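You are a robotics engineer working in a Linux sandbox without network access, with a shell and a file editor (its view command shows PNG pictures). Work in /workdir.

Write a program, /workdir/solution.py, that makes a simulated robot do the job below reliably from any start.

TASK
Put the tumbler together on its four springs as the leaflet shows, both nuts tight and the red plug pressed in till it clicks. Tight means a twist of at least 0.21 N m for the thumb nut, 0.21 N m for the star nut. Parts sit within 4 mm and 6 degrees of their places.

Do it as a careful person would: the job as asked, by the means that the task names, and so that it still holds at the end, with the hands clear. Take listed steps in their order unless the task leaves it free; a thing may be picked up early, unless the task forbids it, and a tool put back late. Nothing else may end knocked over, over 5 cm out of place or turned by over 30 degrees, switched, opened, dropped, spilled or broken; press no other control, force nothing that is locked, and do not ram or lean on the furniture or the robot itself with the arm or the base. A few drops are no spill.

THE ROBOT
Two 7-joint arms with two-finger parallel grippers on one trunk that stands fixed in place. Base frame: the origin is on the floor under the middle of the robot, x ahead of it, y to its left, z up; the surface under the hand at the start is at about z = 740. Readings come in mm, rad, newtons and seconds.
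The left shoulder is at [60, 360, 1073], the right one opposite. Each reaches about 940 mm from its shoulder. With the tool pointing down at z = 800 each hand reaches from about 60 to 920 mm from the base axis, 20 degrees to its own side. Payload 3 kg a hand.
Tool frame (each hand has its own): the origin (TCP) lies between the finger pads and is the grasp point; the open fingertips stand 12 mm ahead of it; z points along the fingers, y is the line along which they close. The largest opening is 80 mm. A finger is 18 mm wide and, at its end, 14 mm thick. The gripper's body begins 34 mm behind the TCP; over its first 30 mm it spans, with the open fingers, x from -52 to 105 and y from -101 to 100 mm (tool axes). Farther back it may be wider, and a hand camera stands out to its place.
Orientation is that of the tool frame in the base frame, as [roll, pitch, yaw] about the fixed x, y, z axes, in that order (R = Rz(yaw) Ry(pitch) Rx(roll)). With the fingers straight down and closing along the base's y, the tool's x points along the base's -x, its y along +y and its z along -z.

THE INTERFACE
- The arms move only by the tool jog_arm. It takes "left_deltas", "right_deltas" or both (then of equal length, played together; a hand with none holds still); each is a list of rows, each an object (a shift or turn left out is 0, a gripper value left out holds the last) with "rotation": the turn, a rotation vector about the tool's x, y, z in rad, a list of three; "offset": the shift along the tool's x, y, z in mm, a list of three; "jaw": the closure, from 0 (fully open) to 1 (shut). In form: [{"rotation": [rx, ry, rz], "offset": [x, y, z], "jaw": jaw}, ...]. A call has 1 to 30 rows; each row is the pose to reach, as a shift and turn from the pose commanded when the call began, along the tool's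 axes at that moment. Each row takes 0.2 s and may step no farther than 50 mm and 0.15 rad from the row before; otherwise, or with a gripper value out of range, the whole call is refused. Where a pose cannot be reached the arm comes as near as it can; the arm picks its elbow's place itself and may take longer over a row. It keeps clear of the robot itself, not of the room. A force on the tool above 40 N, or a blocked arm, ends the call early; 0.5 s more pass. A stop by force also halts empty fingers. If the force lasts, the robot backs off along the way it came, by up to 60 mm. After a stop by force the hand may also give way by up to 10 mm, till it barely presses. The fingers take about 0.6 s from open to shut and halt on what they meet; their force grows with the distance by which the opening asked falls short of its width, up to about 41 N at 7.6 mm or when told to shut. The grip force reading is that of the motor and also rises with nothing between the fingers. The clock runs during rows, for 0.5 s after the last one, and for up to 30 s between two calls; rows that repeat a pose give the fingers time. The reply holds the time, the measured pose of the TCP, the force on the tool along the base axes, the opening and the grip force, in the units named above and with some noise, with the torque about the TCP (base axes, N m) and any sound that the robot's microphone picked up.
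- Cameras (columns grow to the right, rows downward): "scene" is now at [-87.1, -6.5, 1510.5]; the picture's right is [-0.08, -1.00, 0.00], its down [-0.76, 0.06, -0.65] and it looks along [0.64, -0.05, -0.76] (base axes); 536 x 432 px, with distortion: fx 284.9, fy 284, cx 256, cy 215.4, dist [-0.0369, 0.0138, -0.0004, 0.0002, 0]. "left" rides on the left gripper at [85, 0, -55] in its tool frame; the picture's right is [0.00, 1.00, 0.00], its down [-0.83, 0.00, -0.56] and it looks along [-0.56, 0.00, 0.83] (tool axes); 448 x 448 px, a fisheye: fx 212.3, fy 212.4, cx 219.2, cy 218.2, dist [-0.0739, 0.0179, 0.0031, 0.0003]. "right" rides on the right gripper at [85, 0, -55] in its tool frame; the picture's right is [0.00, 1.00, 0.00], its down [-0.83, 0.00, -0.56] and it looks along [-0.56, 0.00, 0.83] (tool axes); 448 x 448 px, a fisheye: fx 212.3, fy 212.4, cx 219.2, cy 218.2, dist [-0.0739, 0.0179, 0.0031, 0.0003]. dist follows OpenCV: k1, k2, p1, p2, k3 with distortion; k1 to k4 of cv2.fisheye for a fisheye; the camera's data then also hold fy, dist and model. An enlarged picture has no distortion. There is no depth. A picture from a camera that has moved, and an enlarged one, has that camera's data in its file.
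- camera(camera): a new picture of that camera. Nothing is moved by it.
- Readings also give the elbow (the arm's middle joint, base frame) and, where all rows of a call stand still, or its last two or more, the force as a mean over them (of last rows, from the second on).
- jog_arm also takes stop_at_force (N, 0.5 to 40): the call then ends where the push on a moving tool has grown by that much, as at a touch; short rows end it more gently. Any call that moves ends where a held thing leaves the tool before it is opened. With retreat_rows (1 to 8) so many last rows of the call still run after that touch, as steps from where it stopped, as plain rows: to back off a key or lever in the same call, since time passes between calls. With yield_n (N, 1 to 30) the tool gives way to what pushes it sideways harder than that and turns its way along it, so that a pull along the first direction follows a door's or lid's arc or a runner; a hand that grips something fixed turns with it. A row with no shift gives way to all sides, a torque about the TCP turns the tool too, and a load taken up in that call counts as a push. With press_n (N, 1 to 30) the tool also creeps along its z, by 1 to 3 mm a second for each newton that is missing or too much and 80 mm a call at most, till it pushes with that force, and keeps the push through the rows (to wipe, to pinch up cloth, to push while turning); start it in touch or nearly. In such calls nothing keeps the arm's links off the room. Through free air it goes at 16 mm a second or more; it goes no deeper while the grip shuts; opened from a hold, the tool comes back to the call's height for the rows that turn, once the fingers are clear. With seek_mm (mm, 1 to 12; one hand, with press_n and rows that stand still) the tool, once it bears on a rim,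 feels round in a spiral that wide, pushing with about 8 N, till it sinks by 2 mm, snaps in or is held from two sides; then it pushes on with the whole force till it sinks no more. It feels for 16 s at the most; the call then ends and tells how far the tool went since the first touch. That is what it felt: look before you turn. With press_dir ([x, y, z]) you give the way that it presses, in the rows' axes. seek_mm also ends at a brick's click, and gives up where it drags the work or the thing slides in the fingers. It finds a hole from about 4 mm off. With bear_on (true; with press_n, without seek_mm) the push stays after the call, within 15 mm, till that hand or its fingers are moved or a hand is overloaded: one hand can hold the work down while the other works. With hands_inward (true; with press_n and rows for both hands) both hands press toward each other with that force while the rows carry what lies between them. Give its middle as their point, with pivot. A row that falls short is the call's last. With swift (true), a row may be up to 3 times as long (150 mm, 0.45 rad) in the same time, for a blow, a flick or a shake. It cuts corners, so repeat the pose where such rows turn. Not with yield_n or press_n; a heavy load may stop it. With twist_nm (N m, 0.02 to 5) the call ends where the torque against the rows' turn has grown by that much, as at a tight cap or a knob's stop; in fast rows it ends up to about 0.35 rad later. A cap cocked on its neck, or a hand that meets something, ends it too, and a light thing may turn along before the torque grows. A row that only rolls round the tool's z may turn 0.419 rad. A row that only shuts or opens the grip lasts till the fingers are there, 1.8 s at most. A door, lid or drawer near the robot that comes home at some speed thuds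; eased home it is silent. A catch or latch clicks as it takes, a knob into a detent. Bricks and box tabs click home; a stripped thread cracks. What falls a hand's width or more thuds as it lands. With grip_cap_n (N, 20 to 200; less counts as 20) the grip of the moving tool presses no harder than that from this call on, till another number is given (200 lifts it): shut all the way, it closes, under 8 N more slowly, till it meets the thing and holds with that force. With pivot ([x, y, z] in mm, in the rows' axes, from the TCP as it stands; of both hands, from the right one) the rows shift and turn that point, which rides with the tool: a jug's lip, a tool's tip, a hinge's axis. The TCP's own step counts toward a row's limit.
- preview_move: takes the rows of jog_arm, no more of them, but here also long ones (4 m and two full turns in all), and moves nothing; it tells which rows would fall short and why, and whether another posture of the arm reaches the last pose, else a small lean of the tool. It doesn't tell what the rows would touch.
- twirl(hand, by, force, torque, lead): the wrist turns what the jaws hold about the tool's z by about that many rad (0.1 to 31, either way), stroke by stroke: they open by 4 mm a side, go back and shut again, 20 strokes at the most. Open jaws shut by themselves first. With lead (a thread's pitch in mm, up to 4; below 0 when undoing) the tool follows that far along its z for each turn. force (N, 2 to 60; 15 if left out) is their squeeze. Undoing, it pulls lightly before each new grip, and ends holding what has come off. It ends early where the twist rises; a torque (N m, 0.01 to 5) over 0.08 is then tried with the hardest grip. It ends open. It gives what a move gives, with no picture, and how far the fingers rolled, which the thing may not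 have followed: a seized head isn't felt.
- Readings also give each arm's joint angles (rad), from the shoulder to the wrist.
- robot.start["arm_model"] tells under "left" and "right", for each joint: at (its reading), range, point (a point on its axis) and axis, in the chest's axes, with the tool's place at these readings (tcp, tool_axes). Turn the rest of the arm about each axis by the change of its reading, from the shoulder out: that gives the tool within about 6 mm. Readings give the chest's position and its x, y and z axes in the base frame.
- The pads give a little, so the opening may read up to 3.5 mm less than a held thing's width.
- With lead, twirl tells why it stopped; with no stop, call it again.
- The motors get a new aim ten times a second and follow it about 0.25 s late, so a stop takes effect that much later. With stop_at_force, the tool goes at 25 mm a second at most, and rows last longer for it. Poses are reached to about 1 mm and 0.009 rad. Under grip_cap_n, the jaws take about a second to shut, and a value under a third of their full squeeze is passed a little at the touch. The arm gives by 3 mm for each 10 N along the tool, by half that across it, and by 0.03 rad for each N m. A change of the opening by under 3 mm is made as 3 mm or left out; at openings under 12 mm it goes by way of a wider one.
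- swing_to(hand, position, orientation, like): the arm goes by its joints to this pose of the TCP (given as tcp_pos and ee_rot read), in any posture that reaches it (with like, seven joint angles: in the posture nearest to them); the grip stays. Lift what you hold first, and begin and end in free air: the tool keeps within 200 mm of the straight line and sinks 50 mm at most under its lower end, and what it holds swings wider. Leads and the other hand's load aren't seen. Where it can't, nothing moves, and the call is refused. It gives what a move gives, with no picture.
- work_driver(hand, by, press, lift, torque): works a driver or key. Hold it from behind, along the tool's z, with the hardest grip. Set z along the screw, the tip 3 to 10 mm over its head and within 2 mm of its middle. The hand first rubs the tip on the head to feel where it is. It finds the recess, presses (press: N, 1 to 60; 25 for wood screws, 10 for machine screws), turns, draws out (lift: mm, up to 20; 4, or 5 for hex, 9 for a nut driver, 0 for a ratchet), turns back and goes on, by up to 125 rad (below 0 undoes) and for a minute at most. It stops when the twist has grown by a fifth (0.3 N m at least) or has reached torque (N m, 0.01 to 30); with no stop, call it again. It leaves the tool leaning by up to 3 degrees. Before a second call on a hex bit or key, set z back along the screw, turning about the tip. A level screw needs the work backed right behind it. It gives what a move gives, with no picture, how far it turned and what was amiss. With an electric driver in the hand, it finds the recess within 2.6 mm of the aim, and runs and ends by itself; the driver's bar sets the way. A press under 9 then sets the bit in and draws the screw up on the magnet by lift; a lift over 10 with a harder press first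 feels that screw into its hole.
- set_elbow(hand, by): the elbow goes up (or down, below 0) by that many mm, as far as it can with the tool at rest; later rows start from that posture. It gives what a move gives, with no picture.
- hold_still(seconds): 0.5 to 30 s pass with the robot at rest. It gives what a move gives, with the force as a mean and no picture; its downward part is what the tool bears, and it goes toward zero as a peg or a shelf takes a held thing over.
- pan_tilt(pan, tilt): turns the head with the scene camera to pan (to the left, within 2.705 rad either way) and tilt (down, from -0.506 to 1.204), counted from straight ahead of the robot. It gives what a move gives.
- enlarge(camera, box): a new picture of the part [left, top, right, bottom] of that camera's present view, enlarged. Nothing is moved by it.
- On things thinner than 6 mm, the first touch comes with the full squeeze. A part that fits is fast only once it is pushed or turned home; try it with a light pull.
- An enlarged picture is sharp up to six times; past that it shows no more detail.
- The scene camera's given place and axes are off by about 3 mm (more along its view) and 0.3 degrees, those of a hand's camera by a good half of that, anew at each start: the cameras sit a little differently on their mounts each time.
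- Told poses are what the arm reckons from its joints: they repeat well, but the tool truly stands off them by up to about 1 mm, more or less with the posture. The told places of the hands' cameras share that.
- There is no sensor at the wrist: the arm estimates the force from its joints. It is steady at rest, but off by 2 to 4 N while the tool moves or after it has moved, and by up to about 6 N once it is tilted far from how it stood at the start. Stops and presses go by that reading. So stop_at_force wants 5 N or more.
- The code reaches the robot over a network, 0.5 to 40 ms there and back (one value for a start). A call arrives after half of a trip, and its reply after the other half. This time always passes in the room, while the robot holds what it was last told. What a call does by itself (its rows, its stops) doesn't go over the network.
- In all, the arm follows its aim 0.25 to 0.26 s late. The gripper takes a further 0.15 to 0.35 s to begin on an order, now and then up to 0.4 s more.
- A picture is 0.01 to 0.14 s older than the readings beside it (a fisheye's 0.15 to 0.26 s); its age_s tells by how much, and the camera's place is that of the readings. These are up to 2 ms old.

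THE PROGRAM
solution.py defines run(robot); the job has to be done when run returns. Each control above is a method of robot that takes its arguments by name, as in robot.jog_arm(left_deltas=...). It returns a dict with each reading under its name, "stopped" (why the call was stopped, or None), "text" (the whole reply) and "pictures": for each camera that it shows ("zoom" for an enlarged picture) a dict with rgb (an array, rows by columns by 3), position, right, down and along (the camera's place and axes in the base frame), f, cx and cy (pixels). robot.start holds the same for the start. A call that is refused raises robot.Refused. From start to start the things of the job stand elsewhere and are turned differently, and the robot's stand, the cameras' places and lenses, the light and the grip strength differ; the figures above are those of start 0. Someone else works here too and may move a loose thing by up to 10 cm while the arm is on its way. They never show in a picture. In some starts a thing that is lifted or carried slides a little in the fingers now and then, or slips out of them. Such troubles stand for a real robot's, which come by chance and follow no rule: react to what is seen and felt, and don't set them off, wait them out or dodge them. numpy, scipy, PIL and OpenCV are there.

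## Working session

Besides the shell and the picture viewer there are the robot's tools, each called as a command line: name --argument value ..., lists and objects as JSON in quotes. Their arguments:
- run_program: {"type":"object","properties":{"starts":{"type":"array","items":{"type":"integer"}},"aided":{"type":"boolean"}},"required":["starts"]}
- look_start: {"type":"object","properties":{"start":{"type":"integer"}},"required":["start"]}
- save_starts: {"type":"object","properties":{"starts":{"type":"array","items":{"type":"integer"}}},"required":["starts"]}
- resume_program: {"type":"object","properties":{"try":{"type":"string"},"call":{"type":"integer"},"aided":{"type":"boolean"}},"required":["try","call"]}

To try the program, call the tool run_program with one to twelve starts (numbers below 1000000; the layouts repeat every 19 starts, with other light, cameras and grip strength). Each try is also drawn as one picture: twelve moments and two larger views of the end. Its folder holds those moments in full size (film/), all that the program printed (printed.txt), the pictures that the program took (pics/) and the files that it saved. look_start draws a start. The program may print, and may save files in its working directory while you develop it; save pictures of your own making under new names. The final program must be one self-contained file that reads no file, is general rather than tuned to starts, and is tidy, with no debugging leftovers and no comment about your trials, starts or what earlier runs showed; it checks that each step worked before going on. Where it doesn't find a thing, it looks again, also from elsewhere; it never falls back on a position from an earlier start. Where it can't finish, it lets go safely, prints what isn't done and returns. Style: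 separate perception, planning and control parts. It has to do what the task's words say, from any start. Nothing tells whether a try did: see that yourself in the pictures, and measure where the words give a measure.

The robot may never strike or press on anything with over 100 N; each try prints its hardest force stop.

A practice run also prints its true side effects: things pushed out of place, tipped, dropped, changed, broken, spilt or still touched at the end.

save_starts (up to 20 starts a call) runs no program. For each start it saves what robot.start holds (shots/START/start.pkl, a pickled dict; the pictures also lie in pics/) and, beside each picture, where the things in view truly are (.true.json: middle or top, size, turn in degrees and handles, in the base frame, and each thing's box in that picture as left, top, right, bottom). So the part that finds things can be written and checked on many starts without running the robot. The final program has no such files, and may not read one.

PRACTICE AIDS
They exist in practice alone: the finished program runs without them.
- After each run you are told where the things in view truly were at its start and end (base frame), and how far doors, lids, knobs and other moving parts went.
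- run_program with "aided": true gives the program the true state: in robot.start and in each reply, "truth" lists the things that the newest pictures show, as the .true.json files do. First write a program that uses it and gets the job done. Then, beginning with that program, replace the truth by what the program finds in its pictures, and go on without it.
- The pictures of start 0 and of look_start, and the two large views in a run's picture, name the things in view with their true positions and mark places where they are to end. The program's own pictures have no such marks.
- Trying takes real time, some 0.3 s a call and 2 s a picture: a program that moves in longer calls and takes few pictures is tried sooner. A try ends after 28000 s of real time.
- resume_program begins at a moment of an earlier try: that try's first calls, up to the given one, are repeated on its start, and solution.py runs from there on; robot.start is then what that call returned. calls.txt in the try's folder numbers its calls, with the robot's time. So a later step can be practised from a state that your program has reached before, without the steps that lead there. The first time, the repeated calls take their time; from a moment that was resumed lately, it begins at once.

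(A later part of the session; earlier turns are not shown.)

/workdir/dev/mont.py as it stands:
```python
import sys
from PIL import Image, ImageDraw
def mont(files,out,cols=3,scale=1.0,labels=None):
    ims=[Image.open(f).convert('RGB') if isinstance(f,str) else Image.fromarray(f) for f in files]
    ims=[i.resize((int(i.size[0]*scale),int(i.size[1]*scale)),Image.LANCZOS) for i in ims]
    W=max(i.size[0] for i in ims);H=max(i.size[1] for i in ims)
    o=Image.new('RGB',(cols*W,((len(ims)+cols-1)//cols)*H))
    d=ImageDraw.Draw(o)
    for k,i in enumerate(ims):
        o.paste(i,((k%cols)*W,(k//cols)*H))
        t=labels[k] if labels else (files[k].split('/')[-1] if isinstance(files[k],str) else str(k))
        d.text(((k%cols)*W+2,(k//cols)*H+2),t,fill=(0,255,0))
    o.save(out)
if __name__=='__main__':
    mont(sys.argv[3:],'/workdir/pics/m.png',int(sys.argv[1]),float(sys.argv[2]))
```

```bash
cd /workdir && python3 dev/mont.py 4 0.75 $(for i in 0 1 2 3 4 5 6 7 8 9 10 11; do echo shots/$i/pics/000_scene.png; done) && cp pics/m.png pics/m1.png && python3 dev/mont.py 4 0.75 $(for i in 12 13 14 15 16 17 18; do echo shots/$i/pics/000_scene.png; done) && cp pics/m.png pics/m2.png; python3 - <<'E'
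import json,glob
for s in range(19):
    T={}
    for f in glob.glob(f'shots/{s}/pics/*.true.json'):
        for t in json.load(open(f))['things']:
            if 'centre' in t: T[(t['name'],tuple(t['centre']))]=t
    print(s,' '.join(f"{k[0].replace('tumbler ','').replace('coil ','').replace(' washer','W').replace(' nut','N').replace('shaker ','').replace('filler ','')}({k[1][0]:.0f},{k[1][1]:.0f})" for k in T if 'pendant' not in k[0]))
E
```

```text
0 base(539,-16) spring(377,72) spring(346,-108) spring(669,-228) spring(641,-326) plate(708,69) bowl(555,165) clampW(664,-106) lid(559,-217) rubberW(730,-86) thumbN(671,-166) starN(768,-335) plug(405,-178)
1 base(629,-15) spring(701,-129) spring(753,-59) spring(753,9) spring(724,-299) plate(711,166) bowl(389,43) clampW(600,-140) lid(452,-211) rubberW(896,-277) thumbN(724,-188) starN(634,-248) plug(366,-79) cloth(596,-467)
2 base(734,64) spring(532,112) spring(780,-67) spring(854,81) spring(616,103) plate(792,300) bowl(616,263) clampW(528,-96) lid(655,-115) rubberW(823,-183) thumbN(832,-69) starN(770,-248) plug(474,129) cloth(696,-367)
3 base(690,25) spring(554,99) spring(842,-135) spring(765,-336) spring(854,78) plate(802,195) bowl(602,237) clampW(788,-87) lid(638,-151) rubberW(834,-182) thumbN(837,25) starN(765,-214) plug(449,-81) cloth(696,-417)
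4 base(612,-7) spring(434,-60) spring(535,-120) spring(662,-119) spring(762,-32) plate(715,153) bowl(491,180) clampW(716,-170) lid(581,-249) rubberW(801,-339) thumbN(698,-292) starN(847,-279) plug(381,-30) cloth(596,-467)
5 base(679,74) spring(846,16) spring(462,177) spring(488,57) spring(793,49) plate(800,228) bowl(655,265) clampW(568,-11) lid(598,-132) rubberW(751,-185) thumbN(551,97) starN(792,-264) plug(799,-59) cloth(696,-367)
6 base(576,53) spring(447,153) spring(441,-68) spring(695,-288) spring(729,-135) plate(703,262) bowl(464,279) clampW(379,94) lid(572,-122) rubberW(718,-187) thumbN(759,-76) starN(797,-244) plug(450,93) cloth(596,-367)
7 base(555,89) spring(672,89) spring(393,82) spring(765,-175) spring(730,98) plate(716,285) bowl(519,284) clampW(560,-187) lid(436,-101) rubberW(654,-83) thumbN(694,31) starN(727,-87) plug(656,-30)
8 base(590,25) spring(600,-210) spring(395,-11) spring(761,11) spring(460,-11) plate(725,200) bowl(566,218) clampW(706,-21) lid(483,-184) rubberW(458,83) thumbN(742,-155) starN(765,100) plug(374,33)
9 base(590,-75) spring(720,-76) spring(705,-20) spring(489,-130) spring(708,-271) plate(707,104) bowl(479,131) clampW(745,-215) lid(375,-257) rubberW(556,-243) thumbN(615,-256) starN(801,-423) plug(759,-359)
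10 base(640,-75) spring(529,-27) spring(791,-270) spring(796,-216) spring(574,-295) plate(771,108) bowl(589,114) clampW(857,-347) lid(427,-189) rubberW(586,-251) thumbN(798,-49) starN(797,-103) plug(624,-193) cloth(646,-517)
11 base(685,36) spring(747,-165) spring(803,294) spring(819,73) spring(806,-114) plate(825,200) bowl(624,236) clampW(767,-323) lid(492,-144) rubberW(697,-74) thumbN(624,-125) starN(796,-40) plug(796,-176) cloth(696,-417)
12 base(606,-46) spring(705,101) spring(598,133) spring(715,-41) spring(712,-280) plate(713,195) bowl(478,154) clampW(779,-369) lid(539,-216) rubberW(634,80) thumbN(412,-28) starN(685,-216) plug(568,-340) cloth(596,-467)
13 base(590,25) spring(609,221) spring(732,-103) spring(599,168) spring(689,-108) plate(712,237) bowl(462,205) clampW(698,-227) lid(531,-160) rubberW(654,-165) thumbN(445,55) starN(719,-51) plug(481,-13)
14 base(584,-42) spring(463,-15) spring(652,-152) spring(401,-83) spring(747,-75) plate(704,167) bowl(442,172) clampW(698,-29) lid(380,-205) rubberW(791,-282) thumbN(571,-153) starN(755,-362) plug(718,-250) cloth(596,-467)
15 base(580,-130) spring(713,-157) spring(588,-29) spring(693,-261) spring(756,-121) plate(715,40) bowl(464,73) clampW(837,-428) lid(575,-331) rubberW(433,-167) thumbN(704,-309) starN(739,-378) plug(728,-73)
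16 base(594,-102) spring(550,76) spring(633,200) spring(705,-221) spring(691,-278) plate(709,59) bowl(430,111) clampW(427,-69) lid(469,-283) rubberW(753,-96) thumbN(748,-283) starN(781,-363) plug(477,-130)
17 base(597,-19) spring(763,-194) spring(598,-158) spring(377,-94) spring(725,-19) plate(642,155) bowl(367,131) clampW(713,-350) lid(393,-240) rubberW(768,-47) thumbN(443,-48) starN(592,-256) plug(725,-132)
18 base(591,45) spring(685,-88) spring(727,-97) spring(748,-14) spring(565,221) plate(680,254) bowl(457,270) clampW(369,-12) lid(519,-147) rubberW(639,-141) thumbN(461,-3) starN(753,-202) plug(415,120) cloth(596,-367)
```

View /workdir/pics/m1.png

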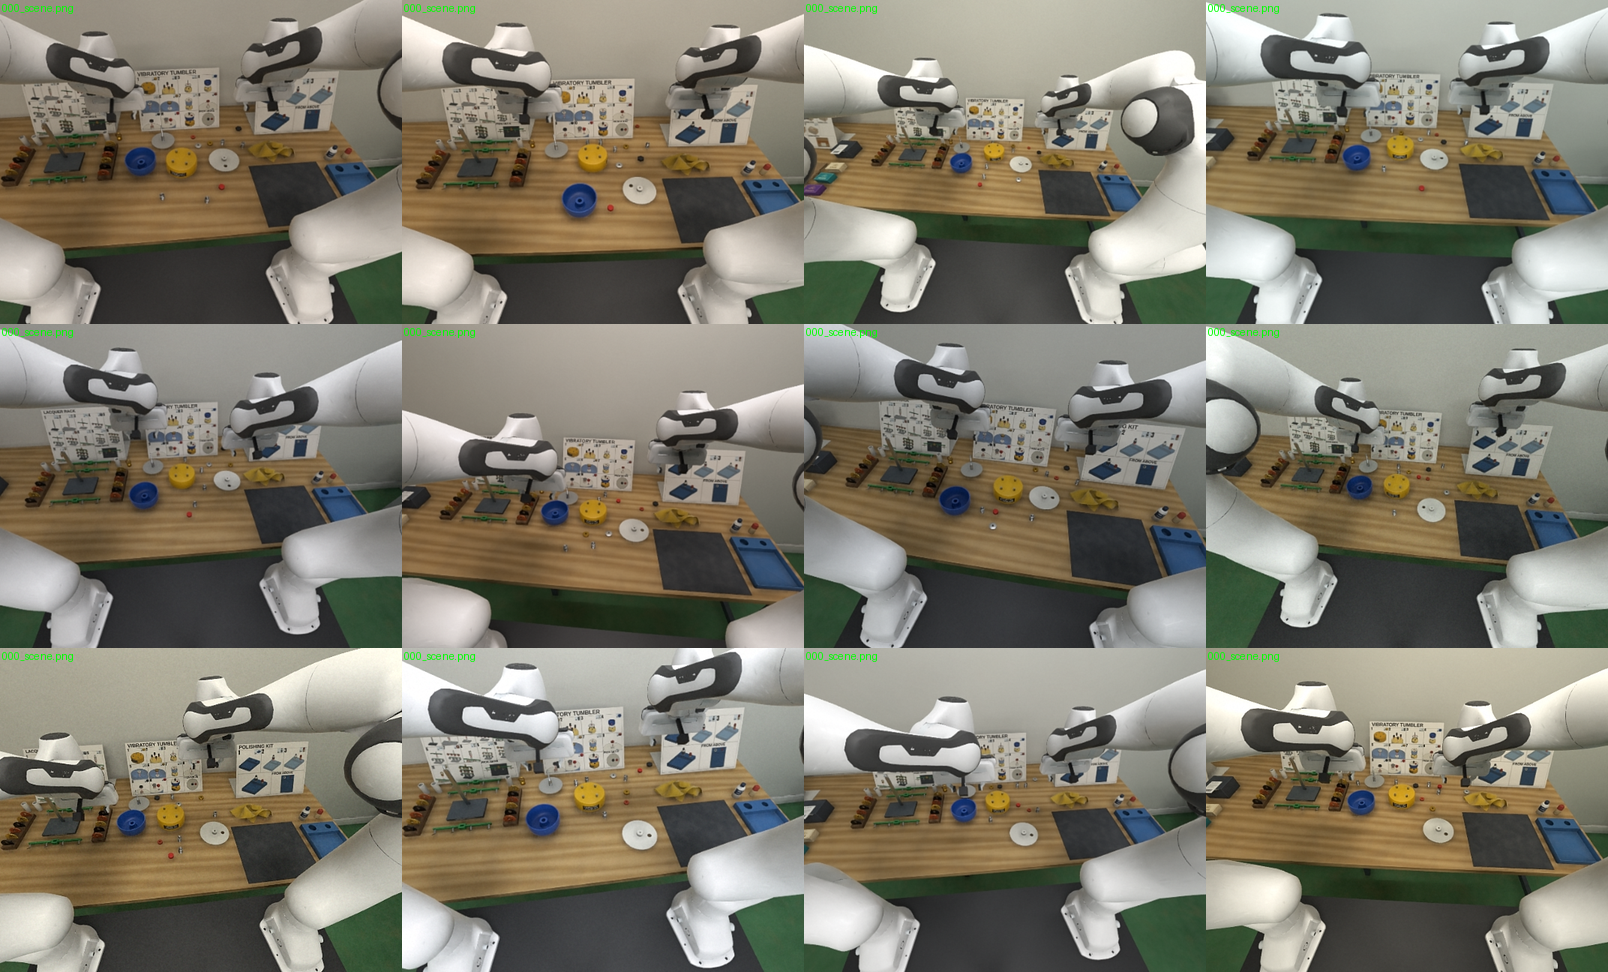

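View /workdir/pics/m2.png

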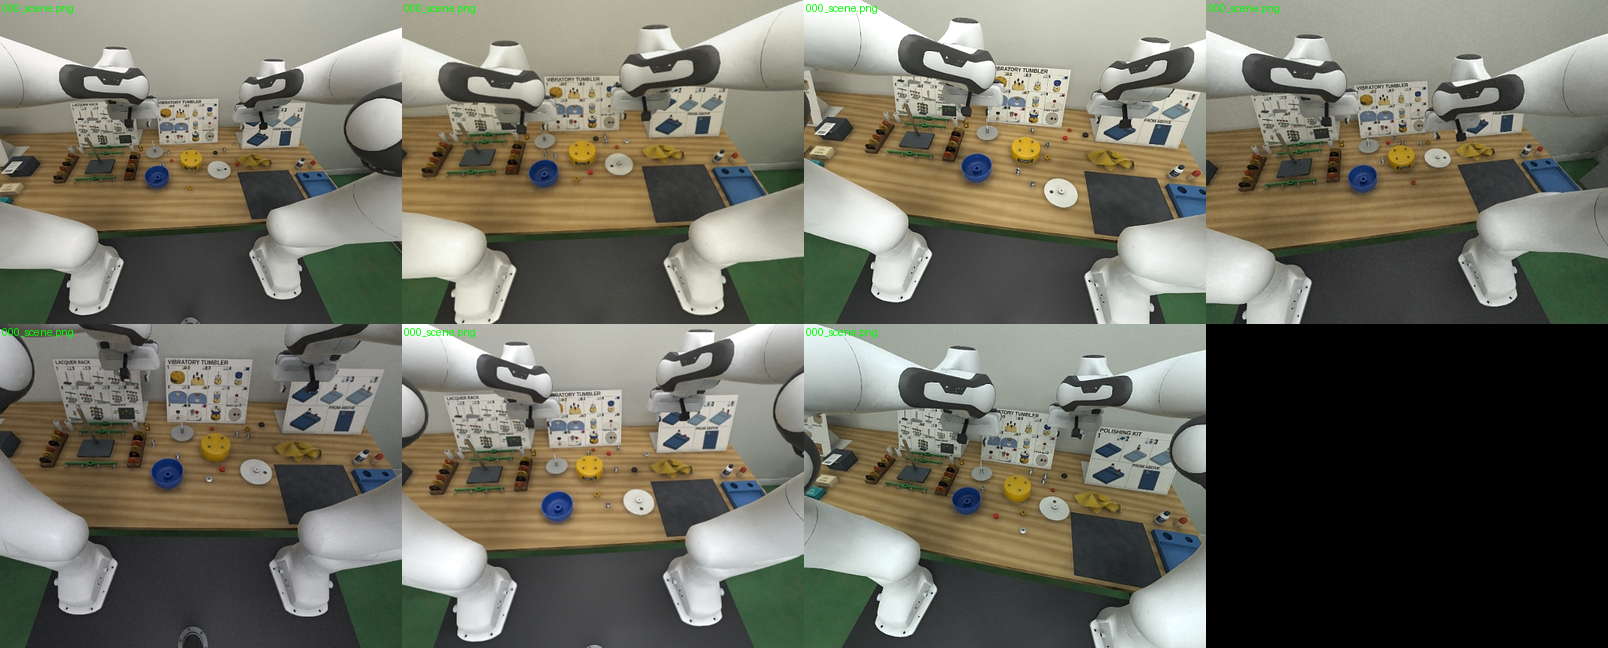

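```bash
cd /workdir && cut -c1-210 runs/006_start0/printed.txt | head -70; python3 -c "import torch" ; python3 -c "import sklearn"; python3 -c "import numba"
```

```text
#1 move left t=1.3 p=[ 539.8  329.5 1000.7] err=[-0.2 -0.5  0.7] [-0.003 -0.002 -0.002] F=[0.2, -1.6, -0.9] T=[0.26, -0.05, 0.19] gap=80.0 gf=0.1  dt=1.3
#2 move right t=2.7 p=[ 450.2 -299.6  949.6] err=[ 0.2  0.4 -0.4] [ 0.    -0.004 -0.001] F=[-0.4, -1.2, 0.5] T=[-0.01, -0.08, -0.19] gap=80.0 gf=0.0  dt=1.4
  truth coil spring [([377.0, 72.0, 755.0], 113.0, 0, [740.0, 770.0]), ([346.0, -108.0, 755.0], 156.0, 0, [740.0, 770.0]), ([669.0, -228.0, 755.0], 125.0, 0, [740.0, 770.0]), ([641.0, -326.0, 755.0], -132.0, 0,
#4 move right t=5.2 p=[377.   71.9 899.4] err=[ 0.  -0.1 -0.6] [-0.004 -0.002 -0.002] F=[0.3, -1.0, 0.2] T=[0.04, -0.15, -0.13] gap=40.0 gf=0.1  dt=2.7
#5 move right t=6.3 p=[377.2  72.2 789.9] err=[ 0.2  0.2 -0.1] [-0.001 -0.     0.002] F=[-0.5, -0.3, 0.4] T=[-0.23, -0.16, 0.17] gap=40.0 gf=0.1  dt=1.1
#6 move right t=7.3 p=[377.3  71.3 768.2] err=[ 0.3 -0.7 -0.8] [-0.001 -0.002  0.   ] F=[0.0, -1.4, -0.6] T=[0.07, -0.06, 0.05] gap=40.0 gf=0.1  dt=1.0
#7 move right t=8.2 p=[377.1  72.5 769.3] err=[ 0.4 -0.2 -0.5] [-0.001 -0.002  0.   ] F=[0.1, -0.7, -0.7] T=[0.1, -0.03, 0.08] gap=40.0 gf=0.3  dt=0.9
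#8 move right t=9.1 p=[377.1  72.5 769.3] err=[0.2 1.  0.6] [-0.001 -0.002  0.   ] F=[0.1, -0.7, -0.6] T=[0.11, -0.05, 0.08] gap=40.0 gf=0.1  dt=1.6
#9 move right t=10.0 p=[377.1  71.7 769.2] err=[0.2 0.2 0.5] [-0.001 -0.002  0.   ] F=[0.3, 0.3, -0.8] T=[0.0, 0.01, 0.12] gap=40.0 gf=0.1  dt=0.8
#10 grip right t=11.7 p=[377.   71.7 768.8] err=[ 0.  -0.3 -0.2] [-0.001 -0.002  0.   ] F=[0.8, -0.6, -0.3] T=[0.01, -0.02, 0.09] gap=18.2 gf=20.6  dt=2.2
#11 move right t=12.9 p=[376.8  70.8 880. ] err=[-0.2 -1.2  0. ] [-0.001 -0.002  0.   ] F=[0.5, -0.6, -0.1] T=[-0.17, 0.17, 0.01] gap=18.2 gf=20.6  dt=2.4
#12 move right t=14.6 p=[558.2 -53.6 880.6] err=[-0.5 -0.5  0.6] [ 0.002 -0.002  0.002] F=[0.7, 0.2, 0.5] T=[-0.14, -0.03, 0.06] gap=18.2 gf=20.8  dt=3.9
#13 move right t=15.5 p=[558.8 -53.3 847. ] err=[ 0.1 -0.2  0. ] [-0.001 -0.002  0.   ] F=[1.2, -1.1, 0.2] T=[0.18, -0.03, 0.11] gap=18.2 gf=20.3  dt=2.5
#14 move right t=17.7 p=[559.1 -53.3 829. ] err=[0. 0. 0.] [0. 0. 0.] F=[0.7, -0.6, 0.8] T=[-0.16, 0.15, -0.08] gap=18.2 gf=20.2 stopped in row 8 (right hand): the force on the tool changed by as much as was as
#15 grip right t=18.6 p=[559.1 -53.3 829. ] err=[0. 0. 0.] [0. 0. 0.] F=[0.7, -0.6, 0.8] T=[-0.17, 0.15, -0.05] gap=34.2 gf=0.0  dt=1.1
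#16 move right t=19.7 p=[558.  -53.3 919.8] err=[-0.7 -0.2 -0.2] [0.002 0.    0.   ] F=[0.5, -0.3, 0.6] T=[0.0, -0.06, -0.06] gap=34.2 gf=0.0  dt=1.0
   T tumbler base [539.0, -16.0, 776.0] -107.0 0 [740.0, 813.0]
   T coil spring [558.0, -54.0, 815.0] 113.0 0 [800.0, 830.0]
   T shaker plate [708.0, 69.0, 796.0] -100.0 0 [740.0, 852.0]
#18 move right t=21.7 p=[ 449.8 -299.9  950.2] err=[-0.2  0.1  0.2] [ 0.003 -0.002  0.001] F=[1.0, -0.5, 0.7] T=[0.0, 0.11, -0.1] gap=34.2 gf=0.1  dt=1.7
  truth coil spring [([558.0, -54.0, 815.0], 113.0, 0, [800.0, 830.0]), ([346.0, -108.0, 755.0], 156.0, 0, [740.0, 770.0]), ([669.0, -228.0, 755.0], 125.0, 0, [740.0, 770.0]), ([641.0, -326.0, 755.0], -132.0, 0
#20 move right t=23.4 p=[ 344.2 -108.4  900.2] err=[-1.8 -0.4  0.2] [ 0.    -0.003 -0.002] F=[0.5, -1.3, 0.0] T=[-0.04, -0.14, -0.11] gap=40.3 gf=0.1  dt=1.7
#21 move right t=24.6 p=[ 344.9 -107.7  790.4] err=[-1.1  0.3  0.4] [-0.004  0.002 -0.   ] F=[-0.5, -1.0, 0.8] T=[0.05, 0.1, -0.1] gap=40.3 gf=0.1  dt=1.1
#22 move right t=25.5 p=[ 344.9 -108.4  769.3] err=[-1.1 -0.4  0.3] [-0.002  0.002 -0.   ] F=[0.2, -0.8, 0.2] T=[-0.15, -0.1, 0.01] gap=40.3 gf=0.0  dt=1.0
#23 move right t=26.4 p=[ 346.2 -107.6  769.2] err=[-0.9  0.   0.5] [-0.002  0.    -0.   ] F=[-0.2, -0.6, 0.4] T=[-0.1, -0.23, 0.08] gap=40.3 gf=0.2  dt=0.9
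#24 move right t=27.3 p=[ 346.  -108.1  768.7] err=[ 0.2  0.3 -0.1] [-0.002  0.002 -0.   ] F=[0.5, 0.1, 1.0] T=[-0.05, -0.06, 0.02] gap=40.3 gf=0.0  dt=0.8
#25 move right t=28.2 p=[ 346.1 -108.1  768.8] err=[ 0.1 -0.2 -0.5] [-0.002  0.    -0.   ] F=[0.5, 0.2, 1.0] T=[-0.03, -0.08, 0.02] gap=40.3 gf=0.2  dt=1.6
#26 grip right t=30.2 p=[ 346.1 -108.1  768.8] err=[ 0.1 -0.1 -0.2] [-0.002  0.    -0.   ] F=[0.4, 0.0, 1.0] T=[-0.04, -0.06, 0.02] gap=18.2 gf=21.7  dt=2.3
#27 move right t=31.3 p=[ 346.1 -108.2  879.5] err=[ 0.1 -0.2 -0.5] [-0.002  0.002 -0.002] F=[1.2, 0.1, -0.6] T=[0.0, 0.11, -0.11] gap=18.2 gf=21.7  dt=2.6
#28 move right t=33.2 p=[576.5   3.9 879.5] err=[ 0.4  0.2 -0.5] [-0.002  0.    -0.   ] F=[-0.6, -0.7, -0.9] T=[-0.09, -0.18, -0.06] gap=18.2 gf=21.4  dt=4.9
#29 move right t=34.1 p=[576.8   3.3 846.7] err=[ 0.  -0.4 -0.3] [-0.002  0.    -0.   ] F=[1.0, -1.2, -0.1] T=[0.0, 0.01, 0.09] gap=18.2 gf=22.1  dt=2.7
#30 move right t=35.0 p=[577.    4.4 846.5] err=[ 0.2  0.3 -0.8] [-0.002  0.    -0.   ] F=[0.6, -0.8, 0.3] T=[0.0, -0.04, 0.08] gap=18.2 gf=22.4  dt=1.6
#31 move right t=36.0 p=[576.9   3.1 847.9] err=[0.3 0.1 0.4] [-0.002  0.    -0.   ] F=[0.0, 0.1, -0.4] T=[-0.11, -0.01, -0.09] gap=18.2 gf=21.7  dt=1.7
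#32 move right t=36.9 p=[576.5   4.2 846.5] err=[-0.2 -0.1  0.4] [-0.002  0.    -0.   ] F=[0.5, -0.7, -0.3] T=[0.0, 0.0, -0.1] gap=18.2 gf=21.4  dt=1.4
#33 move right t=39.1 p=[576.9   4.5 828.8] err=[0. 0. 0.] [0. 0. 0.] F=[0.5, -1.3, 0.8] T=[0.18, -0.13, 0.0] gap=18.2 gf=21.8 stopped in row 8 (right hand): the force on the tool changed by as much as was aske
#34 grip right t=40.2 p=[576.9   4.5 828.7] err=[ 0.   0.  -0.1] [0. 0. 0.] F=[0.4, -1.2, 0.7] T=[0.16, -0.12, 0.01] gap=34.2 gf=0.1  dt=2.2
#35 move right t=41.4 p=[575.4   2.5 920.4] err=[-0.7 -1.2  0.4] [0. 0. 0.] F=[1.0, -1.2, 0.6] T=[0.08, -0.04, -0.08] gap=34.2 gf=0.0  dt=1.1
   T tumbler base [539.0, -16.0, 776.0] -107.0 0 [740.0, 813.0]
   T coil spring [558.0, -54.0, 815.0] 113.0 0 [800.0, 830.0]
   T coil spring [577.0, 4.0, 815.0] 157.0 0 [800.0, 830.0]
   T shaker plate [708.0, 69.0, 796.0] -100.0 0 [740.0, 852.0]
#37 move right t=43.9 p=[ 449.4 -300.8  949.8] err=[-0.6 -0.8 -0.2] [0.001 0.    0.001] F=[0.3, -0.5, 0.1] T=[0.05, -0.08, -0.11] gap=34.2 gf=0.1  dt=2.3
  truth coil spring [([558.0, -54.0, 815.0], 113.0, 0, [800.0, 830.0]), ([577.0, 4.0, 815.0], 157.0, 0, [800.0, 830.0]), ([669.0, -228.0, 755.0], 125.0, 0, [740.0, 770.0]), ([641.0, -326.0, 755.0], -132.0, 0, [
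#39 move right t=45.6 p=[ 669.4 -228.7  899.3] err=[ 0.4 -0.7 -0.7] [-0.002  0.003 -0.002] F=[0.2, -1.4, -0.1] T=[0.1, -0.05, -0.08] gap=40.3 gf=0.1  dt=1.6
#40 move right t=46.7 p=[ 668.5 -228.2  790. ] err=[-0.5 -0.2  0. ] [-0.002 -0.     0.   ] F=[0.4, 0.5, 1.1] T=[-0.06, -0.05, -0.09] gap=40.3 gf=0.1  dt=1.1
#41 move right t=47.7 p=[ 668.8 -228.7  768.7] err=[-0.2 -0.7 -0.3] [-0.002  0.    -0.002] F=[0.0, -1.3, 0.3] T=[0.14, -0.07, 0.03] gap=40.3 gf=0.0  dt=0.8
#42 move right t=48.6 p=[ 668.6 -227.7  768.6] err=[-0.6 -0.4 -0.7] [-0.002  0.    -0.002] F=[0.0, -1.0, 0.4] T=[0.16, -0.05, -0.05] gap=40.3 gf=0.1  dt=0.8
#43 move right t=49.5 p=[ 668.6 -227.7  768.6] err=[-0.8  0.6 -0.8] [-0.002  0.    -0.002] F=[0.0, -1.0, 0.5] T=[0.13, -0.08, -0.08] gap=40.3 gf=0.0  dt=0.8
#44 move right t=50.4 p=[ 669.7 -227.8  769.4] err=[0.3 0.5 0. ] [-0.002  0.    -0.002] F=[1.0, -0.7, -0.1] T=[0.02, 0.02, -0.27] gap=40.3 gf=0.0  dt=1.6
#45 grip right t=52.1 p=[ 669.7 -227.9  769.4] err=[0.7 0.1 0.4] [-0.002  0.    -0.002] F=[1.0, -0.7, -0.1] T=[0.05, 0.02, -0.29] gap=19.2 gf=20.2  dt=1.8
#46 move right t=53.4 p=[ 670.2 -228.8  881. ] err=[ 1.2 -0.8  1. ] [-0.002  0.    -0.002] F=[-0.8, -1.1, -0.3] T=[0.1, -0.2, 0.08] gap=19.2 gf=19.9  dt=2.1
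#47 move right t=55.5 p=[520.6  20.4 880.8] err=[ 1.3 -0.7  0.8] [-0.002  0.    -0.002] F=[0.5, -2.0, -0.2] T=[0.16, 0.03, 0.08] gap=19.2 gf=20.3  dt=3.6
#48 move right t=56.5 p=[521.2  20.4 848.4] err=[ 0.5 -0.7  1.4] [-0.002  0.    -0.002] F=[0.0, -0.2, 0.6] T=[-0.04, -0.04, -0.06] gap=19.2 gf=20.0  dt=2.2
#49 move right t=57.4 p=[521.2  21.8 846.4] err=[1.  0.  0.8] [-0.002  0.    -0.002] F=[-0.8, -0.6, 0.6] T=[-0.11, -0.23, -0.03] gap=19.2 gf=20.3  dt=1.4
#50 move right t=58.3 p=[521.2  20.6 847.6] err=[1.  0.2 0. ] [-0.002  0.    -0.002] F=[-0.8, -1.1, 0.9] T=[0.09, -0.13, 0.05] gap=19.2 gf=19.9  dt=1.4
#51 move right t=59.2 p=[520.1  20.7 846.5] err=[-0.1 -0.9  0.1] [-0.002  0.    -0.002] F=[-0.2, -1.0, 1.4] T=[0.09, 0.0, 0.17] gap=19.2 gf=20.3  dt=1.4
#52 move right t=61.5 p=[520.1  21.9 829.5] err=[0. 0. 0.] [0. 0. 0.] F=[0.2, -0.9, 1.6] T=[-0.11, 0.09, -0.04] gap=19.2 gf=19.9 stopped in row 8 (right hand): the force on the tool changed by as much as was as
#53 grip right t=62.4 p=[520.   21.9 829.4] err=[-0.1  0.  -0.1] [0. 0. 0.] F=[0.3, -0.7, 1.2] T=[-0.12, 0.07, 0.0] gap=34.2 gf=0.1  dt=1.9
#54 move right t=63.5 p=[519.6  19.5 920.3] err=[ 0.3 -1.6  0.3] [0. 0. 0.] F=[0.9, -0.4, -0.6] T=[-0.06, 0.07, 0.06] gap=34.2 gf=0.0  dt=1.2
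   T tumbler base [539.0, -16.0, 776.0] -107.0 0 [740.0, 813.0]
   T coil spring [558.0, -54.0, 815.0] 113.0 0 [800.0, 830.0]
   T coil spring [577.0, 4.0, 815.0] 157.0 0 [800.0, 830.0]
   T coil spring [519.0, 22.0, 815.0] 124.0 0 [800.0, 830.0]
   T shaker plate [708.0, 69.0, 796.0] -100.0 0 [740.0, 852.0]
#56 move right t=66.0 p=[ 450.3 -301.5  949.4] err=[ 0.3 -1.5 -0.6] [ 0.001 -0.    -0.   ] F=[-0.3, -0.9, 0.4] T=[-0.06, -0.06, 0.02] gap=34.2 gf=0.2  dt=2.3
  truth coil spring [([558.0, -54.0, 815.0], 113.0, 0, [800.0, 830.0]), ([577.0, 4.0, 815.0], 157.0, 0, [800.0, 830.0]), ([519.0, 22.0, 815.0], 124.0, 0, [800.0, 830.0]), ([641.0, -326.0, 755.0], -132.0, 0, [74
#58 move right t=67.5 p=[ 641.2 -326.7  898.6] err=[ 0.2 -0.7 -1.4] [ 0.     0.004 -0.002] F=[0.5, -0.1, 0.6] T=[-0.02, 0.11, 0.06] gap=40.0 gf=0.0  dt=1.4
#59 move right t=68.7 p=[ 641.4 -326.5  788.9] err=[ 0.4 -0.5 -1.1] [-0.002 -0.     0.001] F=[0.3, 0.6, 0.8] T=[-0.19, -0.04, 0.04] gap=40.0 gf=0.1  dt=1.2
#60 move right t=69.6 p=[ 641.6 -326.2  767.6] err=[ 0.6 -0.2 -1.4] [ 0.    -0.    -0.002] F=[0.5, -0.9, 0.6] T=[-0.02, -0.06, 0.14] gap=40.0 gf=0.0  dt=0.9
#61 move right t=70.5 p=[ 640.8 -326.3  769.2] err=[ 0.4 -0.5 -1.2] [ 0.    -0.    -0.002] F=[0.7, -0.8, 0.2] T=[-0.07, 0.07, 0.03] gap=40.0 gf=0.2  dt=0.9Traceback (most recent call last):
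  File "<string>", line 1, in <module>
    import torch
ModuleNotFoundError: No module named 'torch'
Traceback (most recent call last):
  File "<string>", line 1, in <module>
    import sklearn
ModuleNotFoundError: No module named 'sklearn'
Traceback (most recent call last):
  File "<string>", line 1, in <module>
    import numba
ModuleNotFoundError: No module named 'numba'
```

```bash
cd /workdir && python3 - <<'E'
import pickle,numpy as np
from scipy.spatial.transform import Rotation as Rot
for s in range(19):
    d=pickle.load(open(f'shots/{s}/start.pkl','rb'))
    o=[]
    for h in('left','right'):
        R=Rot.from_euler('xyz',d[h+'_ee_rot']).as_matrix(); p=np.array(d[h+'_tcp_pos']); c=d['pictures'][h]
        o.append(f"{np.round(p)} {np.round(R.T@(c['position']-p),1)} {np.round(R.T@c['along'],3)} f={c['f']} {c['rgb'].shape[:2]} {c['model']}")
    c=d['pictures']['scene']
    print(s,*o,'|',c['position'],c['f'],c['rgb'].shape[:2],c.get('model'),d['head pan, tilt'])
E
cat dev/e11.py; cat dev/e9.py
```

```text
0 [ 572.  200. 1017.] [ 84.7  -0.2 -55. ] [-0.562  0.001  0.827] f=212.3 (448, 448) fisheye [ 553. -314. 1043.] [ 85.8   0.4 -54.5] [-0.562  0.     0.827] f=212.3 (448, 448) fisheye | [ -87.1   -6.5 1510.5] 284.9 (432, 536) radial [-0.084, 0.867]
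1 [ 522.  183. 1078.] [ 84.6   0.3 -55.2] [-0.562 -0.001  0.827] f=212.3 (448, 448) fisheye [ 550. -367. 1063.] [ 85.8   0.4 -54.7] [-0.562 -0.001  0.827] f=212.3 (448, 448) fisheye | [ -84.7   -2.5 1513.8] 289.6 (432, 536) radial [-0.031, 0.826]
2 [ 498.  264. 1102.] [ 84.5   0.4 -55.2] [-0.562  0.001  0.827] f=212.3 (448, 448) fisheye [ 648. -258. 1009.] [ 86.5  -0.5 -54.4] [-0.563  0.001  0.826] f=212.3 (448, 448) fisheye | [ -83.5    4.7 1515.8] 218.1 (432, 536) radial [0.058, 0.799]
3 [ 501.  187. 1110.] [ 84.7  -0.4 -55.1] [-0.562  0.001  0.827] f=212.3 (448, 448) fisheye [ 572. -246. 1083.] [ 85.3   0.7 -54.5] [-0.563  0.     0.827] f=212.3 (448, 448) fisheye | [ -84.9    3.5 1513.3] 272.1 (432, 536) radial [0.044, 0.833]
4 [ 549.  134. 1079.] [ 85.6  -0.2 -55.2] [-0.562  0.002  0.827] f=212.3 (448, 448) fisheye [ 474. -262. 1028.] [ 83.9  -0.5 -54.9] [-0.561  0.001  0.828] f=212.3 (448, 448) fisheye | [ -86.7   -6.6 1511.1] 253.4 (432, 536) radial [-0.086, 0.86]
5 [ 455.  245. 1063.] [ 85.6  -0.4 -55.3] [-0.563  0.001  0.826] f=212.3 (448, 448) fisheye [ 600. -236. 1099.] [ 84.    0.4 -54.4] [-0.563  0.     0.827] f=212.3 (448, 448) fisheye | [ -77.6    7.  1527.6] 278.1 (432, 536) radial [0.08, 0.658]
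6 [ 524.  226. 1088.] [ 85.3   0.2 -55.4] [-0.561 -0.003  0.827] f=212.3 (448, 448) fisheye [ 550. -198. 1062.] [ 84.4  -0.5 -54.7] [-0.562 -0.     0.827] f=212.3 (448, 448) fisheye | [ -85.9   12.2 1513.2] 278.6 (432, 536) radial [0.155, 0.833]
7 [ 548.  237. 1019.] [ 85.4   0.3 -55.3] [-0.564 -0.002  0.826] f=212.3 (448, 448) fisheye [ 593. -286. 1105.] [ 84.2  -0.5 -54.6] [-0.562 -0.001  0.827] f=212.3 (448, 448) fisheye | [ -86.3    8.4 1511.8] 239.6 (432, 536) radial [0.108, 0.85]
8 [ 437.  294. 1010.] [ 85.1  -0.3 -55. ] [-0.562  0.001  0.827] f=212.3 (448, 448) fisheye [ 537. -128. 1107.] [ 84.4   0.5 -54.7] [-0.562 -0.     0.827] f=212.3 (448, 448) fisheye | [ -83.7   -8.9 1516.1] 259.9 (432, 536) radial [-0.112, 0.798]
9 [ 479.   79. 1059.] [ 84.6  -0.1 -55.2] [-0.561 -0.001  0.828] f=212.3 (448, 448) fisheye [ 522. -336. 1085.] [ 85.9   0.3 -54.8] [-0.561 -0.001  0.828] f=212.3 (448, 448) fisheye | [ -87.8   -9.9 1509.8] 293.2 (432, 536) radial [-0.129, 0.878]
10 [ 407.   54. 1093.] [ 84.9   0.2 -55.5] [-0.563  0.     0.827] f=212.3 (448, 448) fisheye [ 515. -340. 1025.] [ 85.9   0.5 -54.3] [-0.564 -0.     0.826] f=212.3 (448, 448) fisheye | [ -85.6   -7.1 1512.8] 242.7 (432, 536) radial [-0.089, 0.838]
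11 [ 451.  246. 1080.] [ 85.5  -0.  -55.5] [-0.562  0.     0.827] f=212.3 (448, 448) fisheye [ 534. -181. 1012.] [ 84.2  -0.5 -54.8] [-0.562  0.001  0.827] f=212.3 (448, 448) fisheye | [ -85.     4.3 1513.3] 270.6 (432, 536) radial [0.054, 0.833]
12 [ 518.  193. 1111.] [ 84.2  -0.2 -55.2] [-0.561  0.001  0.827] f=212.3 (448, 448) fisheye [ 536. -335. 1067.] [ 85.9   0.5 -54.8] [-0.561  0.001  0.827] f=212.3 (448, 448) fisheye | [ -84.8   -4.5 1513.8] 215.1 (432, 536) radial [-0.058, 0.826]
13 [ 478.  201. 1050.] [ 85.5   0.4 -55.5] [-0.561  0.001  0.827] f=212.3 (448, 448) fisheye [ 493. -188. 1078.] [ 84.7  -1.  -54.6] [-0.561 -0.001  0.828] f=212.3 (448, 448) fisheye | [ -87.2   -3.5 1510. ] 258.1 (432, 536) radial [-0.045, 0.874]
14 [ 489.  167. 1060.] [ 85.4   0.1 -55. ] [-0.562  0.002  0.827] f=212.3 (448, 448) fisheye [ 550. -337. 1017.] [ 84.6  -0.8 -54.8] [-0.563  0.     0.826] f=212.3 (448, 448) fisheye | [ -88.8    9.9 1508.5] 269.8 (432, 536) radial [0.131, 0.894]
15 [ 528.  143. 1076.] [ 85.1  -0.3 -55.4] [-0.563 -0.002  0.827] f=212.3 (448, 448) fisheye [ 439. -286. 1037.] [ 85.4   0.7 -54.8] [-0.564 -0.002  0.826] f=212.3 (448, 448) fisheye | [ -86.3  -11.5 1512.4] 252.1 (432, 536) radial [-0.147, 0.843]
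16 [ 654.  224. 1079.] [ 85.6  -0.  -54.9] [-0.563 -0.001  0.826] f=212.3 (448, 448) fisheye [ 596. -363. 1074.] [ 84.2  -0.1 -54.6] [-0.563 -0.001  0.827] f=212.3 (448, 448) fisheye | [-9.410e+01  5.000e-01  1.501e+03] 275.7 (432, 536) radial [0.005, 0.997]
17 [ 609.  190. 1038.] [ 84.5  -0.4 -55.2] [-0.562 -0.001  0.827] f=212.3 (448, 448) fisheye [ 570. -344. 1072.] [ 85.7   0.8 -54.7] [-0.562 -0.001  0.827] f=212.3 (448, 448) fisheye | [ -89.2   -3.8 1507.2] 259.4 (432, 536) radial [-0.051, 0.911]
18 [ 484.  220. 1111.] [ 84.8  -0.4 -55.2] [-0.562 -0.001  0.827] f=212.3 (448, 448) fisheye [ 659. -140. 1070.] [ 85.5   0.5 -54.6] [-0.562  0.001  0.828] f=212.3 (448, 448) fisheye | [ -86.    16.1 1514.2] 262.6 (432, 536) radial [0.204, 0.82]
def run(robot):
    b=Bot(robot); h='right'
    C=np.array([539,-16.])
    p=b.cmd[h][0].copy()
    for i in range(8):
        r=b.move(h,p-[0,0,1.2*(i+1)],hold=1)
        print('   ',yaws(b,'left'),[t['centre'] for t in truth(b.call('camera',camera='right'),'filler plug')],{k:v for k,v in r.items() if k not in('text','truth','pictures') and not k.startswith(('left_','right_','chest','head'))})
        if r['stopped'] or r[h+'_force'][2]>30: break
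    b.zoom('left',[*C,900],60)
    b.move(h,p)
    b.grip(h,40)
    b.move(h,p+[0,0,80])
    tell(b,h)
    b.zoom('left',[*C,900],60)
    b.zoom(h,[*p[:2],900],60)
def run(robot):
    b=Bot(robot); h='right'
    C=np.array([539,-16.])
    b.move(h,[*C,980])
    b.move(h,[559,-217,980],down(0.6))
    t=TT(b,'tumbler lid',h)[0]; P=t['centre']
    b.move(h,[P[0],P[1],800])
    fine(b,h,[P[0],P[1],762.5],down(-0.6))
    b.zoom(h,[P[0]-20,P[1],749],100,'lid')
    b.grip(h,0,grip_cap_n=200)
    b.move(h,[P[0],P[1],965])
    yaw=-0.6+np.radians(74)
    b.move(h,[*C,965],down(yaw))
    fine(b,h,[*C,953])
    b.zoom('left',[*C,920],50)
    b.move(h,[*C,905],step=3,stop_at_force=6)
    b.grip(h,40)
    b.move(h,[*C,970])
    tell(b,h)
    b.move(h,[700,-86,970],down(0))
    P=TT(b,'rubber washer',h)[0]['centre']
    b.move(h,[P[0],P[1],800])
    fine(b,h,[P[0],P[1],753.5])
    b.grip(h,0,grip_cap_n=20)
    b.move(h,[P[0],P[1],960])
    b.move(h,[*C,960])
    fine(b,h,[*C,950])
    b.zoom('left',[*C,920],38)
    b.move(h,[*C,920],step=3,stop_at_force=6)
    b.grip(h,40)
    b.move(h,[*C,980])
    tell(b,h)
    b.move(h,[700,-300,1020],down(0))
    P=TT(b,'star nut',h)[0]['centre']
    b.move(h,[P[0],P[1],1020],down(np.pi/2))
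    b.move(h,[P[0],P[1],800],step=25)
    b.zoom(h,P,40)
    fine(b,h,[P[0],P[1],760])
    b.grip(h,0,grip_cap_n=20)
    b.move(h,[P[0],P[1],1020])
    b.move(h,[*C,1000],down(0))
    fine(b,h,[*C,958])
    b.zoom('left',[*C,940],38)
    b.zoom(h,[*C,950],50)
    b.move(h,[*C,935],step=2,stop_at_force=6)
    b.zoom('left',[*C,940],38)
    tell(b,h)
    print(b.last['text'])
```

```bash
cd /workdir && python3 - <<'E'
import pickle,numpy as np,glob
from scipy.spatial.transform import Rotation as Rot
for f in sorted(glob.glob('runs/*/*.pkl')):
    d=pickle.load(open(f,'rb'))
    if 'last' not in d: continue
    c=d['pic']; l=d['last']
    for h in('left','right'):
        R=Rot.from_euler('xyz',l[h+'_ee_rot']).as_matrix(); p=np.array(l[h+'_tcp_pos'])
        o=R.T@(c['position']-p)
        if np.linalg.norm(o)<110: print(f,h,np.round(p),np.round(o,2),np.round(R.T@c['along'],4),np.round(R.T@c['right'],4),c['f'],c['cx'],c['cy'])
E
ls runs/004_start0 runs/004_start0/pics; cat runs/004_start0/pics/$(ls runs/004_start0/pics | grep json | head -1)
```

```text
runs/004_start0/base_side.pkl left [293. 147. 797.] [ 84.83   0.1  -55.43] [-5.624e-01 -3.000e-04  8.269e-01] [6.e-04 1.e+00 7.e-04] 228.5 489.9 -42.3
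runs/004_start0/base_top.pkl left [413. 151. 907.] [ 8.475e+01 -2.000e-02 -5.506e+01] [-5.623e-01  6.000e-04  8.269e-01] [0.0011 1.     0.    ] 175.7 376.6 71.1
runs/004_start0/bowl_side.pkl right [ 560.  -74. 1089.] [ 84.98   0.78 -54.81] [-5.624e-01  8.000e-04  8.268e-01] [-0.     1.    -0.001] 501.1 224.5 156.8
runs/004_start0/bowl_top.pkl left [389. 330. 907.] [ 8.505e+01 -1.000e-02 -5.496e+01] [-5.622e-01  5.000e-04  8.271e-01] [ 5.e-04  1.e+00 -2.e-04] 180.1 386.0 61.7
runs/004_start0/bowl_under.pkl right [560. -73. 990.] [ 84.84   0.69 -54.78] [-5.623e-01 -4.000e-04  8.269e-01] [-6.e-04  1.e+00  0.e+00] 336.7 227.6 -41.3
runs/004_start0/hand_x.pkl right [ 560.  -73. 1109.] [ 85.08   1.17 -54.46] [-0.563  -0.      0.8264] [-4.e-04  1.e+00 -2.e-04] 571.8 224.4 91.3
runs/004_start0/hand_y.pkl right [ 560.  -73. 1110.] [ 84.97   1.06 -54.63] [-0.5619  0.001   0.8272] [-2.0e-04  1.0e+00 -1.2e-03] 290.1 224.3 130.3
runs/004_start0/hand_y2.pkl right [ 560.  -73. 1110.] [ 84.97   1.06 -54.63] [-0.5619  0.001   0.8272] [-2.0e-04  1.0e+00 -1.2e-03] 873.5 225.0 87.9
runs/004_start0/hand_y3.pkl right [ 560.  -73. 1010.] [ 85.21   0.59 -54.6 ] [-5.629e-01  8.000e-04  8.265e-01] [-2.0e-04  1.0e+00 -1.2e-03] 104.4 223.8 223.8
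runs/004_start0/lid_side.pkl right [ 560.  -73. 1095.] [ 85.13   0.87 -54.68] [-5.620e-01  3.000e-04  8.271e-01] [-1.e-04  1.e+00 -5.e-04] 502.6 224.5 159.9
runs/004_start0/lid_under.pkl right [560. -73. 995.] [ 85.01   0.69 -54.51] [-0.5623  0.0013  0.8269] [ 0.      1.     -0.0016] 337.7 224.5 -41.4
runs/004_start0/nut_side.pkl right [ 559. -174. 1199.] [ 84.94   0.97 -54.45] [-0.5625  0.001   0.8268] [ 3.e-04  1.e+00 -8.e-04] 1161.8 231.0 459.8
runs/004_start0/nut_under.pkl right [ 559. -173. 1099.] [ 85.15   0.89 -54.53] [-0.5628  0.0013  0.8266] [ 4.0e-04  1.0e+00 -1.4e-03] 1195.8 230.8 99.5
runs/004_start0/plate_side.pkl right [ 560.  -72. 1029.] [ 84.86   0.67 -54.52] [-0.5621  0.001   0.8271] [ 3.e-04  1.e+00 -9.e-04] 545.2 224.5 153.6
runs/004_start0/plate_under.pkl right [560. -74. 930.] [ 85.46   0.79 -54.27] [-0.563   0.0012  0.8264] [ 3.0e-04  1.0e+00 -1.2e-03] 374.9 224.6 -53.2
runs/004_start0/plug_side.pkl right [ 559. -173. 1198.] [ 85.     0.58 -54.37] [-0.5632  0.0031  0.8262] [ 0.0013  1.     -0.0028] 1161.8 231.0 459.8
runs/004_start0/plug_under.pkl right [ 559. -173. 1099.] [ 84.94   0.59 -54.44] [-0.5626  0.0013  0.8267] [ 2.0e-04  1.0e+00 -1.5e-03] 1195.8 225.4 99.5
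runs/004_start0/rod_side.pkl right [ 560.  -73. 1090.] [ 85.11   0.98 -54.18] [-5.626e-01  1.000e-04  8.267e-01] [-3.e-04  1.e+00 -2.e-04] 1206.2 225.0 153.3
runs/004_start0/spring_side.pkl right [ 560.  -73. 1089.] [ 84.89   0.38 -54.23] [-0.5622  0.0011  0.8269] [ 3.0e-04  1.0e+00 -1.2e-03] 1193.7 225.0 93.9
runs/004_start0/spring_under.pkl right [560. -73. 990.] [ 85.35   0.39 -54.62] [-0.5625  0.0013  0.8267] [ 7.0e-04  1.0e+00 -1.2e-03] 857.3 224.9 -285.9
runs/004_start0/thumb_side.pkl right [ 559. -174. 1198.] [ 84.98   0.57 -54.81] [-5.626e-01  6.000e-04  8.267e-01] [ 2.e-04  1.e+00 -5.e-04] 1161.8 231.0 459.8
runs/004_start0/thumb_under.pkl right [ 560. -174. 1099.] [ 84.87   0.99 -54.5 ] [-0.5629  0.0013  0.8265] [ 4.0e-04  1.0e+00 -1.3e-03] 1195.8 225.4 99.5
runs/004_start0/washer_side.pkl right [ 559. -174. 1099.] [ 85.09   0.46 -54.63] [-0.5627  0.0009  0.8267] [-1.0e-04  1.0e+00 -1.1e-03] 1195.8 225.4 99.5
runs/004_start0/washer_under.pkl right [ 559. -174. 1099.] [ 85.09   0.46 -54.63] [-0.5627  0.0009  0.8267] [-1.0e-04  1.0e+00 -1.1e-03] 1195.8 225.4 99.5
runs/005_start0/base_side.pkl left [399. -16. 800.] [ 8.48e+01  8.00e-02 -5.52e+01] [-5.622e-01 -3.000e-04  8.270e-01] [3.e-04 1.e+00 6.e-04] 104.4 223.8 223.8
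runs/005_start0/base_top.pkl left [540. -16. 900.] [ 84.7    0.21 -55.2 ] [-5.616e-01  4.000e-04  8.274e-01] [ 3.e-04  1.e+00 -2.e-04] 364.3 224.3 280.0
runs/005_start0/bowl_top.pkl left [500. 165. 900.] [ 84.7    0.13 -55.4 ] [-5.619e-01  6.000e-04  8.272e-01] [ 3.e-04  1.e+00 -6.e-04] 375.5 224.4 194.6
runs/005_start0/clamp_washer_side.pkl left [ 560.    3. 1065.] [ 84.89   0.55 -55.01] [-5.613e-01 -7.000e-04  8.277e-01] [4.0e-04 1.0e+00 1.2e-03] 1195.8 225.4 99.5
runs/005_start0/clamp_washer_under.pkl left [560.   3. 995.] [ 84.88   0.85 -55.15] [-0.5612 -0.0011  0.8277] [4.0e-04 1.0e+00 1.4e-03] 943.6 224.8 -240.9
runs/005_start0/filler_plug_side.pkl left [ 560.    3. 1065.] [ 8.490e+01 -1.000e-02 -5.487e+01] [-0.5615  0.0012  0.8276] [ 1.4e-03  1.0e+00 -7.0e-04] 1195.8 225.4 99.5
runs/005_start0/filler_plug_under.pkl left [560.   3. 995.] [ 85.08   0.35 -55.24] [-5.611e-01  5.000e-04  8.278e-01] [1.3e-03 1.0e+00 3.0e-04] 943.6 224.8 -240.9
runs/005_start0/rubber_washer_side.pkl left [ 560.    3. 1065.] [ 84.72   0.23 -55.12] [-0.5622  0.0019  0.8271] [ 0.0014  1.     -0.0014] 1195.8 225.4 99.5
runs/005_start0/rubber_washer_under.pkl left [560.   3. 995.] [ 84.92   0.28 -55.21] [-0.5622  0.0013  0.8269] [ 1.3e-03  1.0e+00 -6.0e-04] 943.6 224.8 -240.9
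runs/005_start0/star_nut_side.pkl left [ 560.    4. 1065.] [ 84.99   0.58 -55.45] [-5.613e-01  7.000e-04  8.277e-01] [ 9.e-04  1.e+00 -3.e-04] 1195.8 225.4 99.5
runs/005_start0/star_nut_under.pkl left [560.   3. 995.] [ 85.15   0.28 -55.32] [-5.610e-01  5.000e-04  8.278e-01] [ 6.e-04  1.e+00 -2.e-04] 938.5 224.7 -244.5
runs/005_start0/thumb_nut_side.pkl left [ 560.    3. 1065.] [ 85.08   0.55 -55.24] [-5.616e-01 -4.000e-04  8.275e-01] [7.e-04 1.e+00 1.e-03] 1195.8 225.4 99.5
runs/005_start0/thumb_nut_under.pkl left [560.   3. 995.] [ 84.65   0.55 -55.35] [-0.5613 -0.0011  0.8277] [2.0e-04 1.0e+00 1.4e-03] 938.5 224.7 -244.5
runs/005_start0/tumbler_lid_side.pkl left [ 560.    3. 1070.] [ 8.486e+01  5.000e-02 -5.513e+01] [-0.562  -0.0009  0.8271] [6.0e-04 1.0e+00 1.4e-03] 463.0 224.4 162.7
runs/005_start0/tumbler_lid_under.pkl left [ 560.    4. 1000.] [ 84.7    0.59 -54.78] [-0.5613  0.001   0.8276] [ 1.2e-03  1.0e+00 -6.0e-04] 349.0 224.5 -9.6
runs/011_start0/lid.pkl right [ 559. -217.  762.] [ 8.595e+01 -6.000e-02 -5.486e+01] [-5.620e-01 -1.000e-04  8.272e-01] [-1.e-04  1.e+00  2.e-04] 329.9 297.6 116.3
runs/012_start0/hole.pkl right [530. -54. 970.] [ 84.8    0.66 -54.63] [-5.619e-01  7.000e-04  8.272e-01] [ 9.e-04  1.e+00 -1.e-04] 739.4 224.8 228.6
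runs/004_start0:
base_side.pkl
base_top.pkl
bowl_side.pkl
bowl_top.pkl
bowl_under.pkl
calls.txt
film
film.png
hand_x.pkl
hand_y.pkl
hand_y2.pkl
hand_y3.pkl
lid_side.pkl
lid_under.pkl
nut_side.pkl
nut_under.pkl
pics
plate_side.pkl
plate_under.pkl
plug_side.pkl
plug_under.pkl
printed.txt
rod_side.pkl
solution.py
spring_side.pkl
spring_under.pkl
thumb_side.pkl
thumb_under.pkl
washer_side.pkl
washer_under.pkl

runs/004_start0/pics:
000_left.json
000_left.png
000_right.json
000_right.png
000_scene.json
000_scene.png
005_zoom.json
005_zoom.png
007_zoom.json
007_zoom.png
008_zoom.json
008_zoom.png
010_zoom.json
010_zoom.png
022_zoom.json
022_zoom.png
024_zoom.json
024_zoom.png
043_zoom.json
043_zoom.png
045_zoom.json
045_zoom.png
047_zoom.json
047_zoom.png
066_zoom.json
066_zoom.png
068_zoom.json
068_zoom.png
087_zoom.json
087_zoom.png
089_zoom.json
089_zoom.png
107_zoom.json
107_zoom.png
109_zoom.json
109_zoom.png
127_zoom.json
127_zoom.png
129_zoom.json
129_zoom.png
147_zoom.json
147_zoom.png
149_zoom.json
149_zoom.png
167_zoom.json
167_zoom.png
169_zoom.json
169_zoom.png
178_zoom.json
178_zoom.png
180_zoom.json
180_zoom.png
183_zoom.json
183_zoom.png
{"position": [487.8, 199.6, 1071.8], "right": [-0.0006, 1.0, 0.0003], "down": [0.8272, 0.0003, 0.562], "along": [0.562, 0.0006, -0.8272], "f": 212.3, "cx": 219.2, "cy": 218.2, "fy": 212.4, "dist": [-0.0739, 0.0179, 0.0031, 0.0003], "model": "fisheye", "age_s": 0.176}
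```

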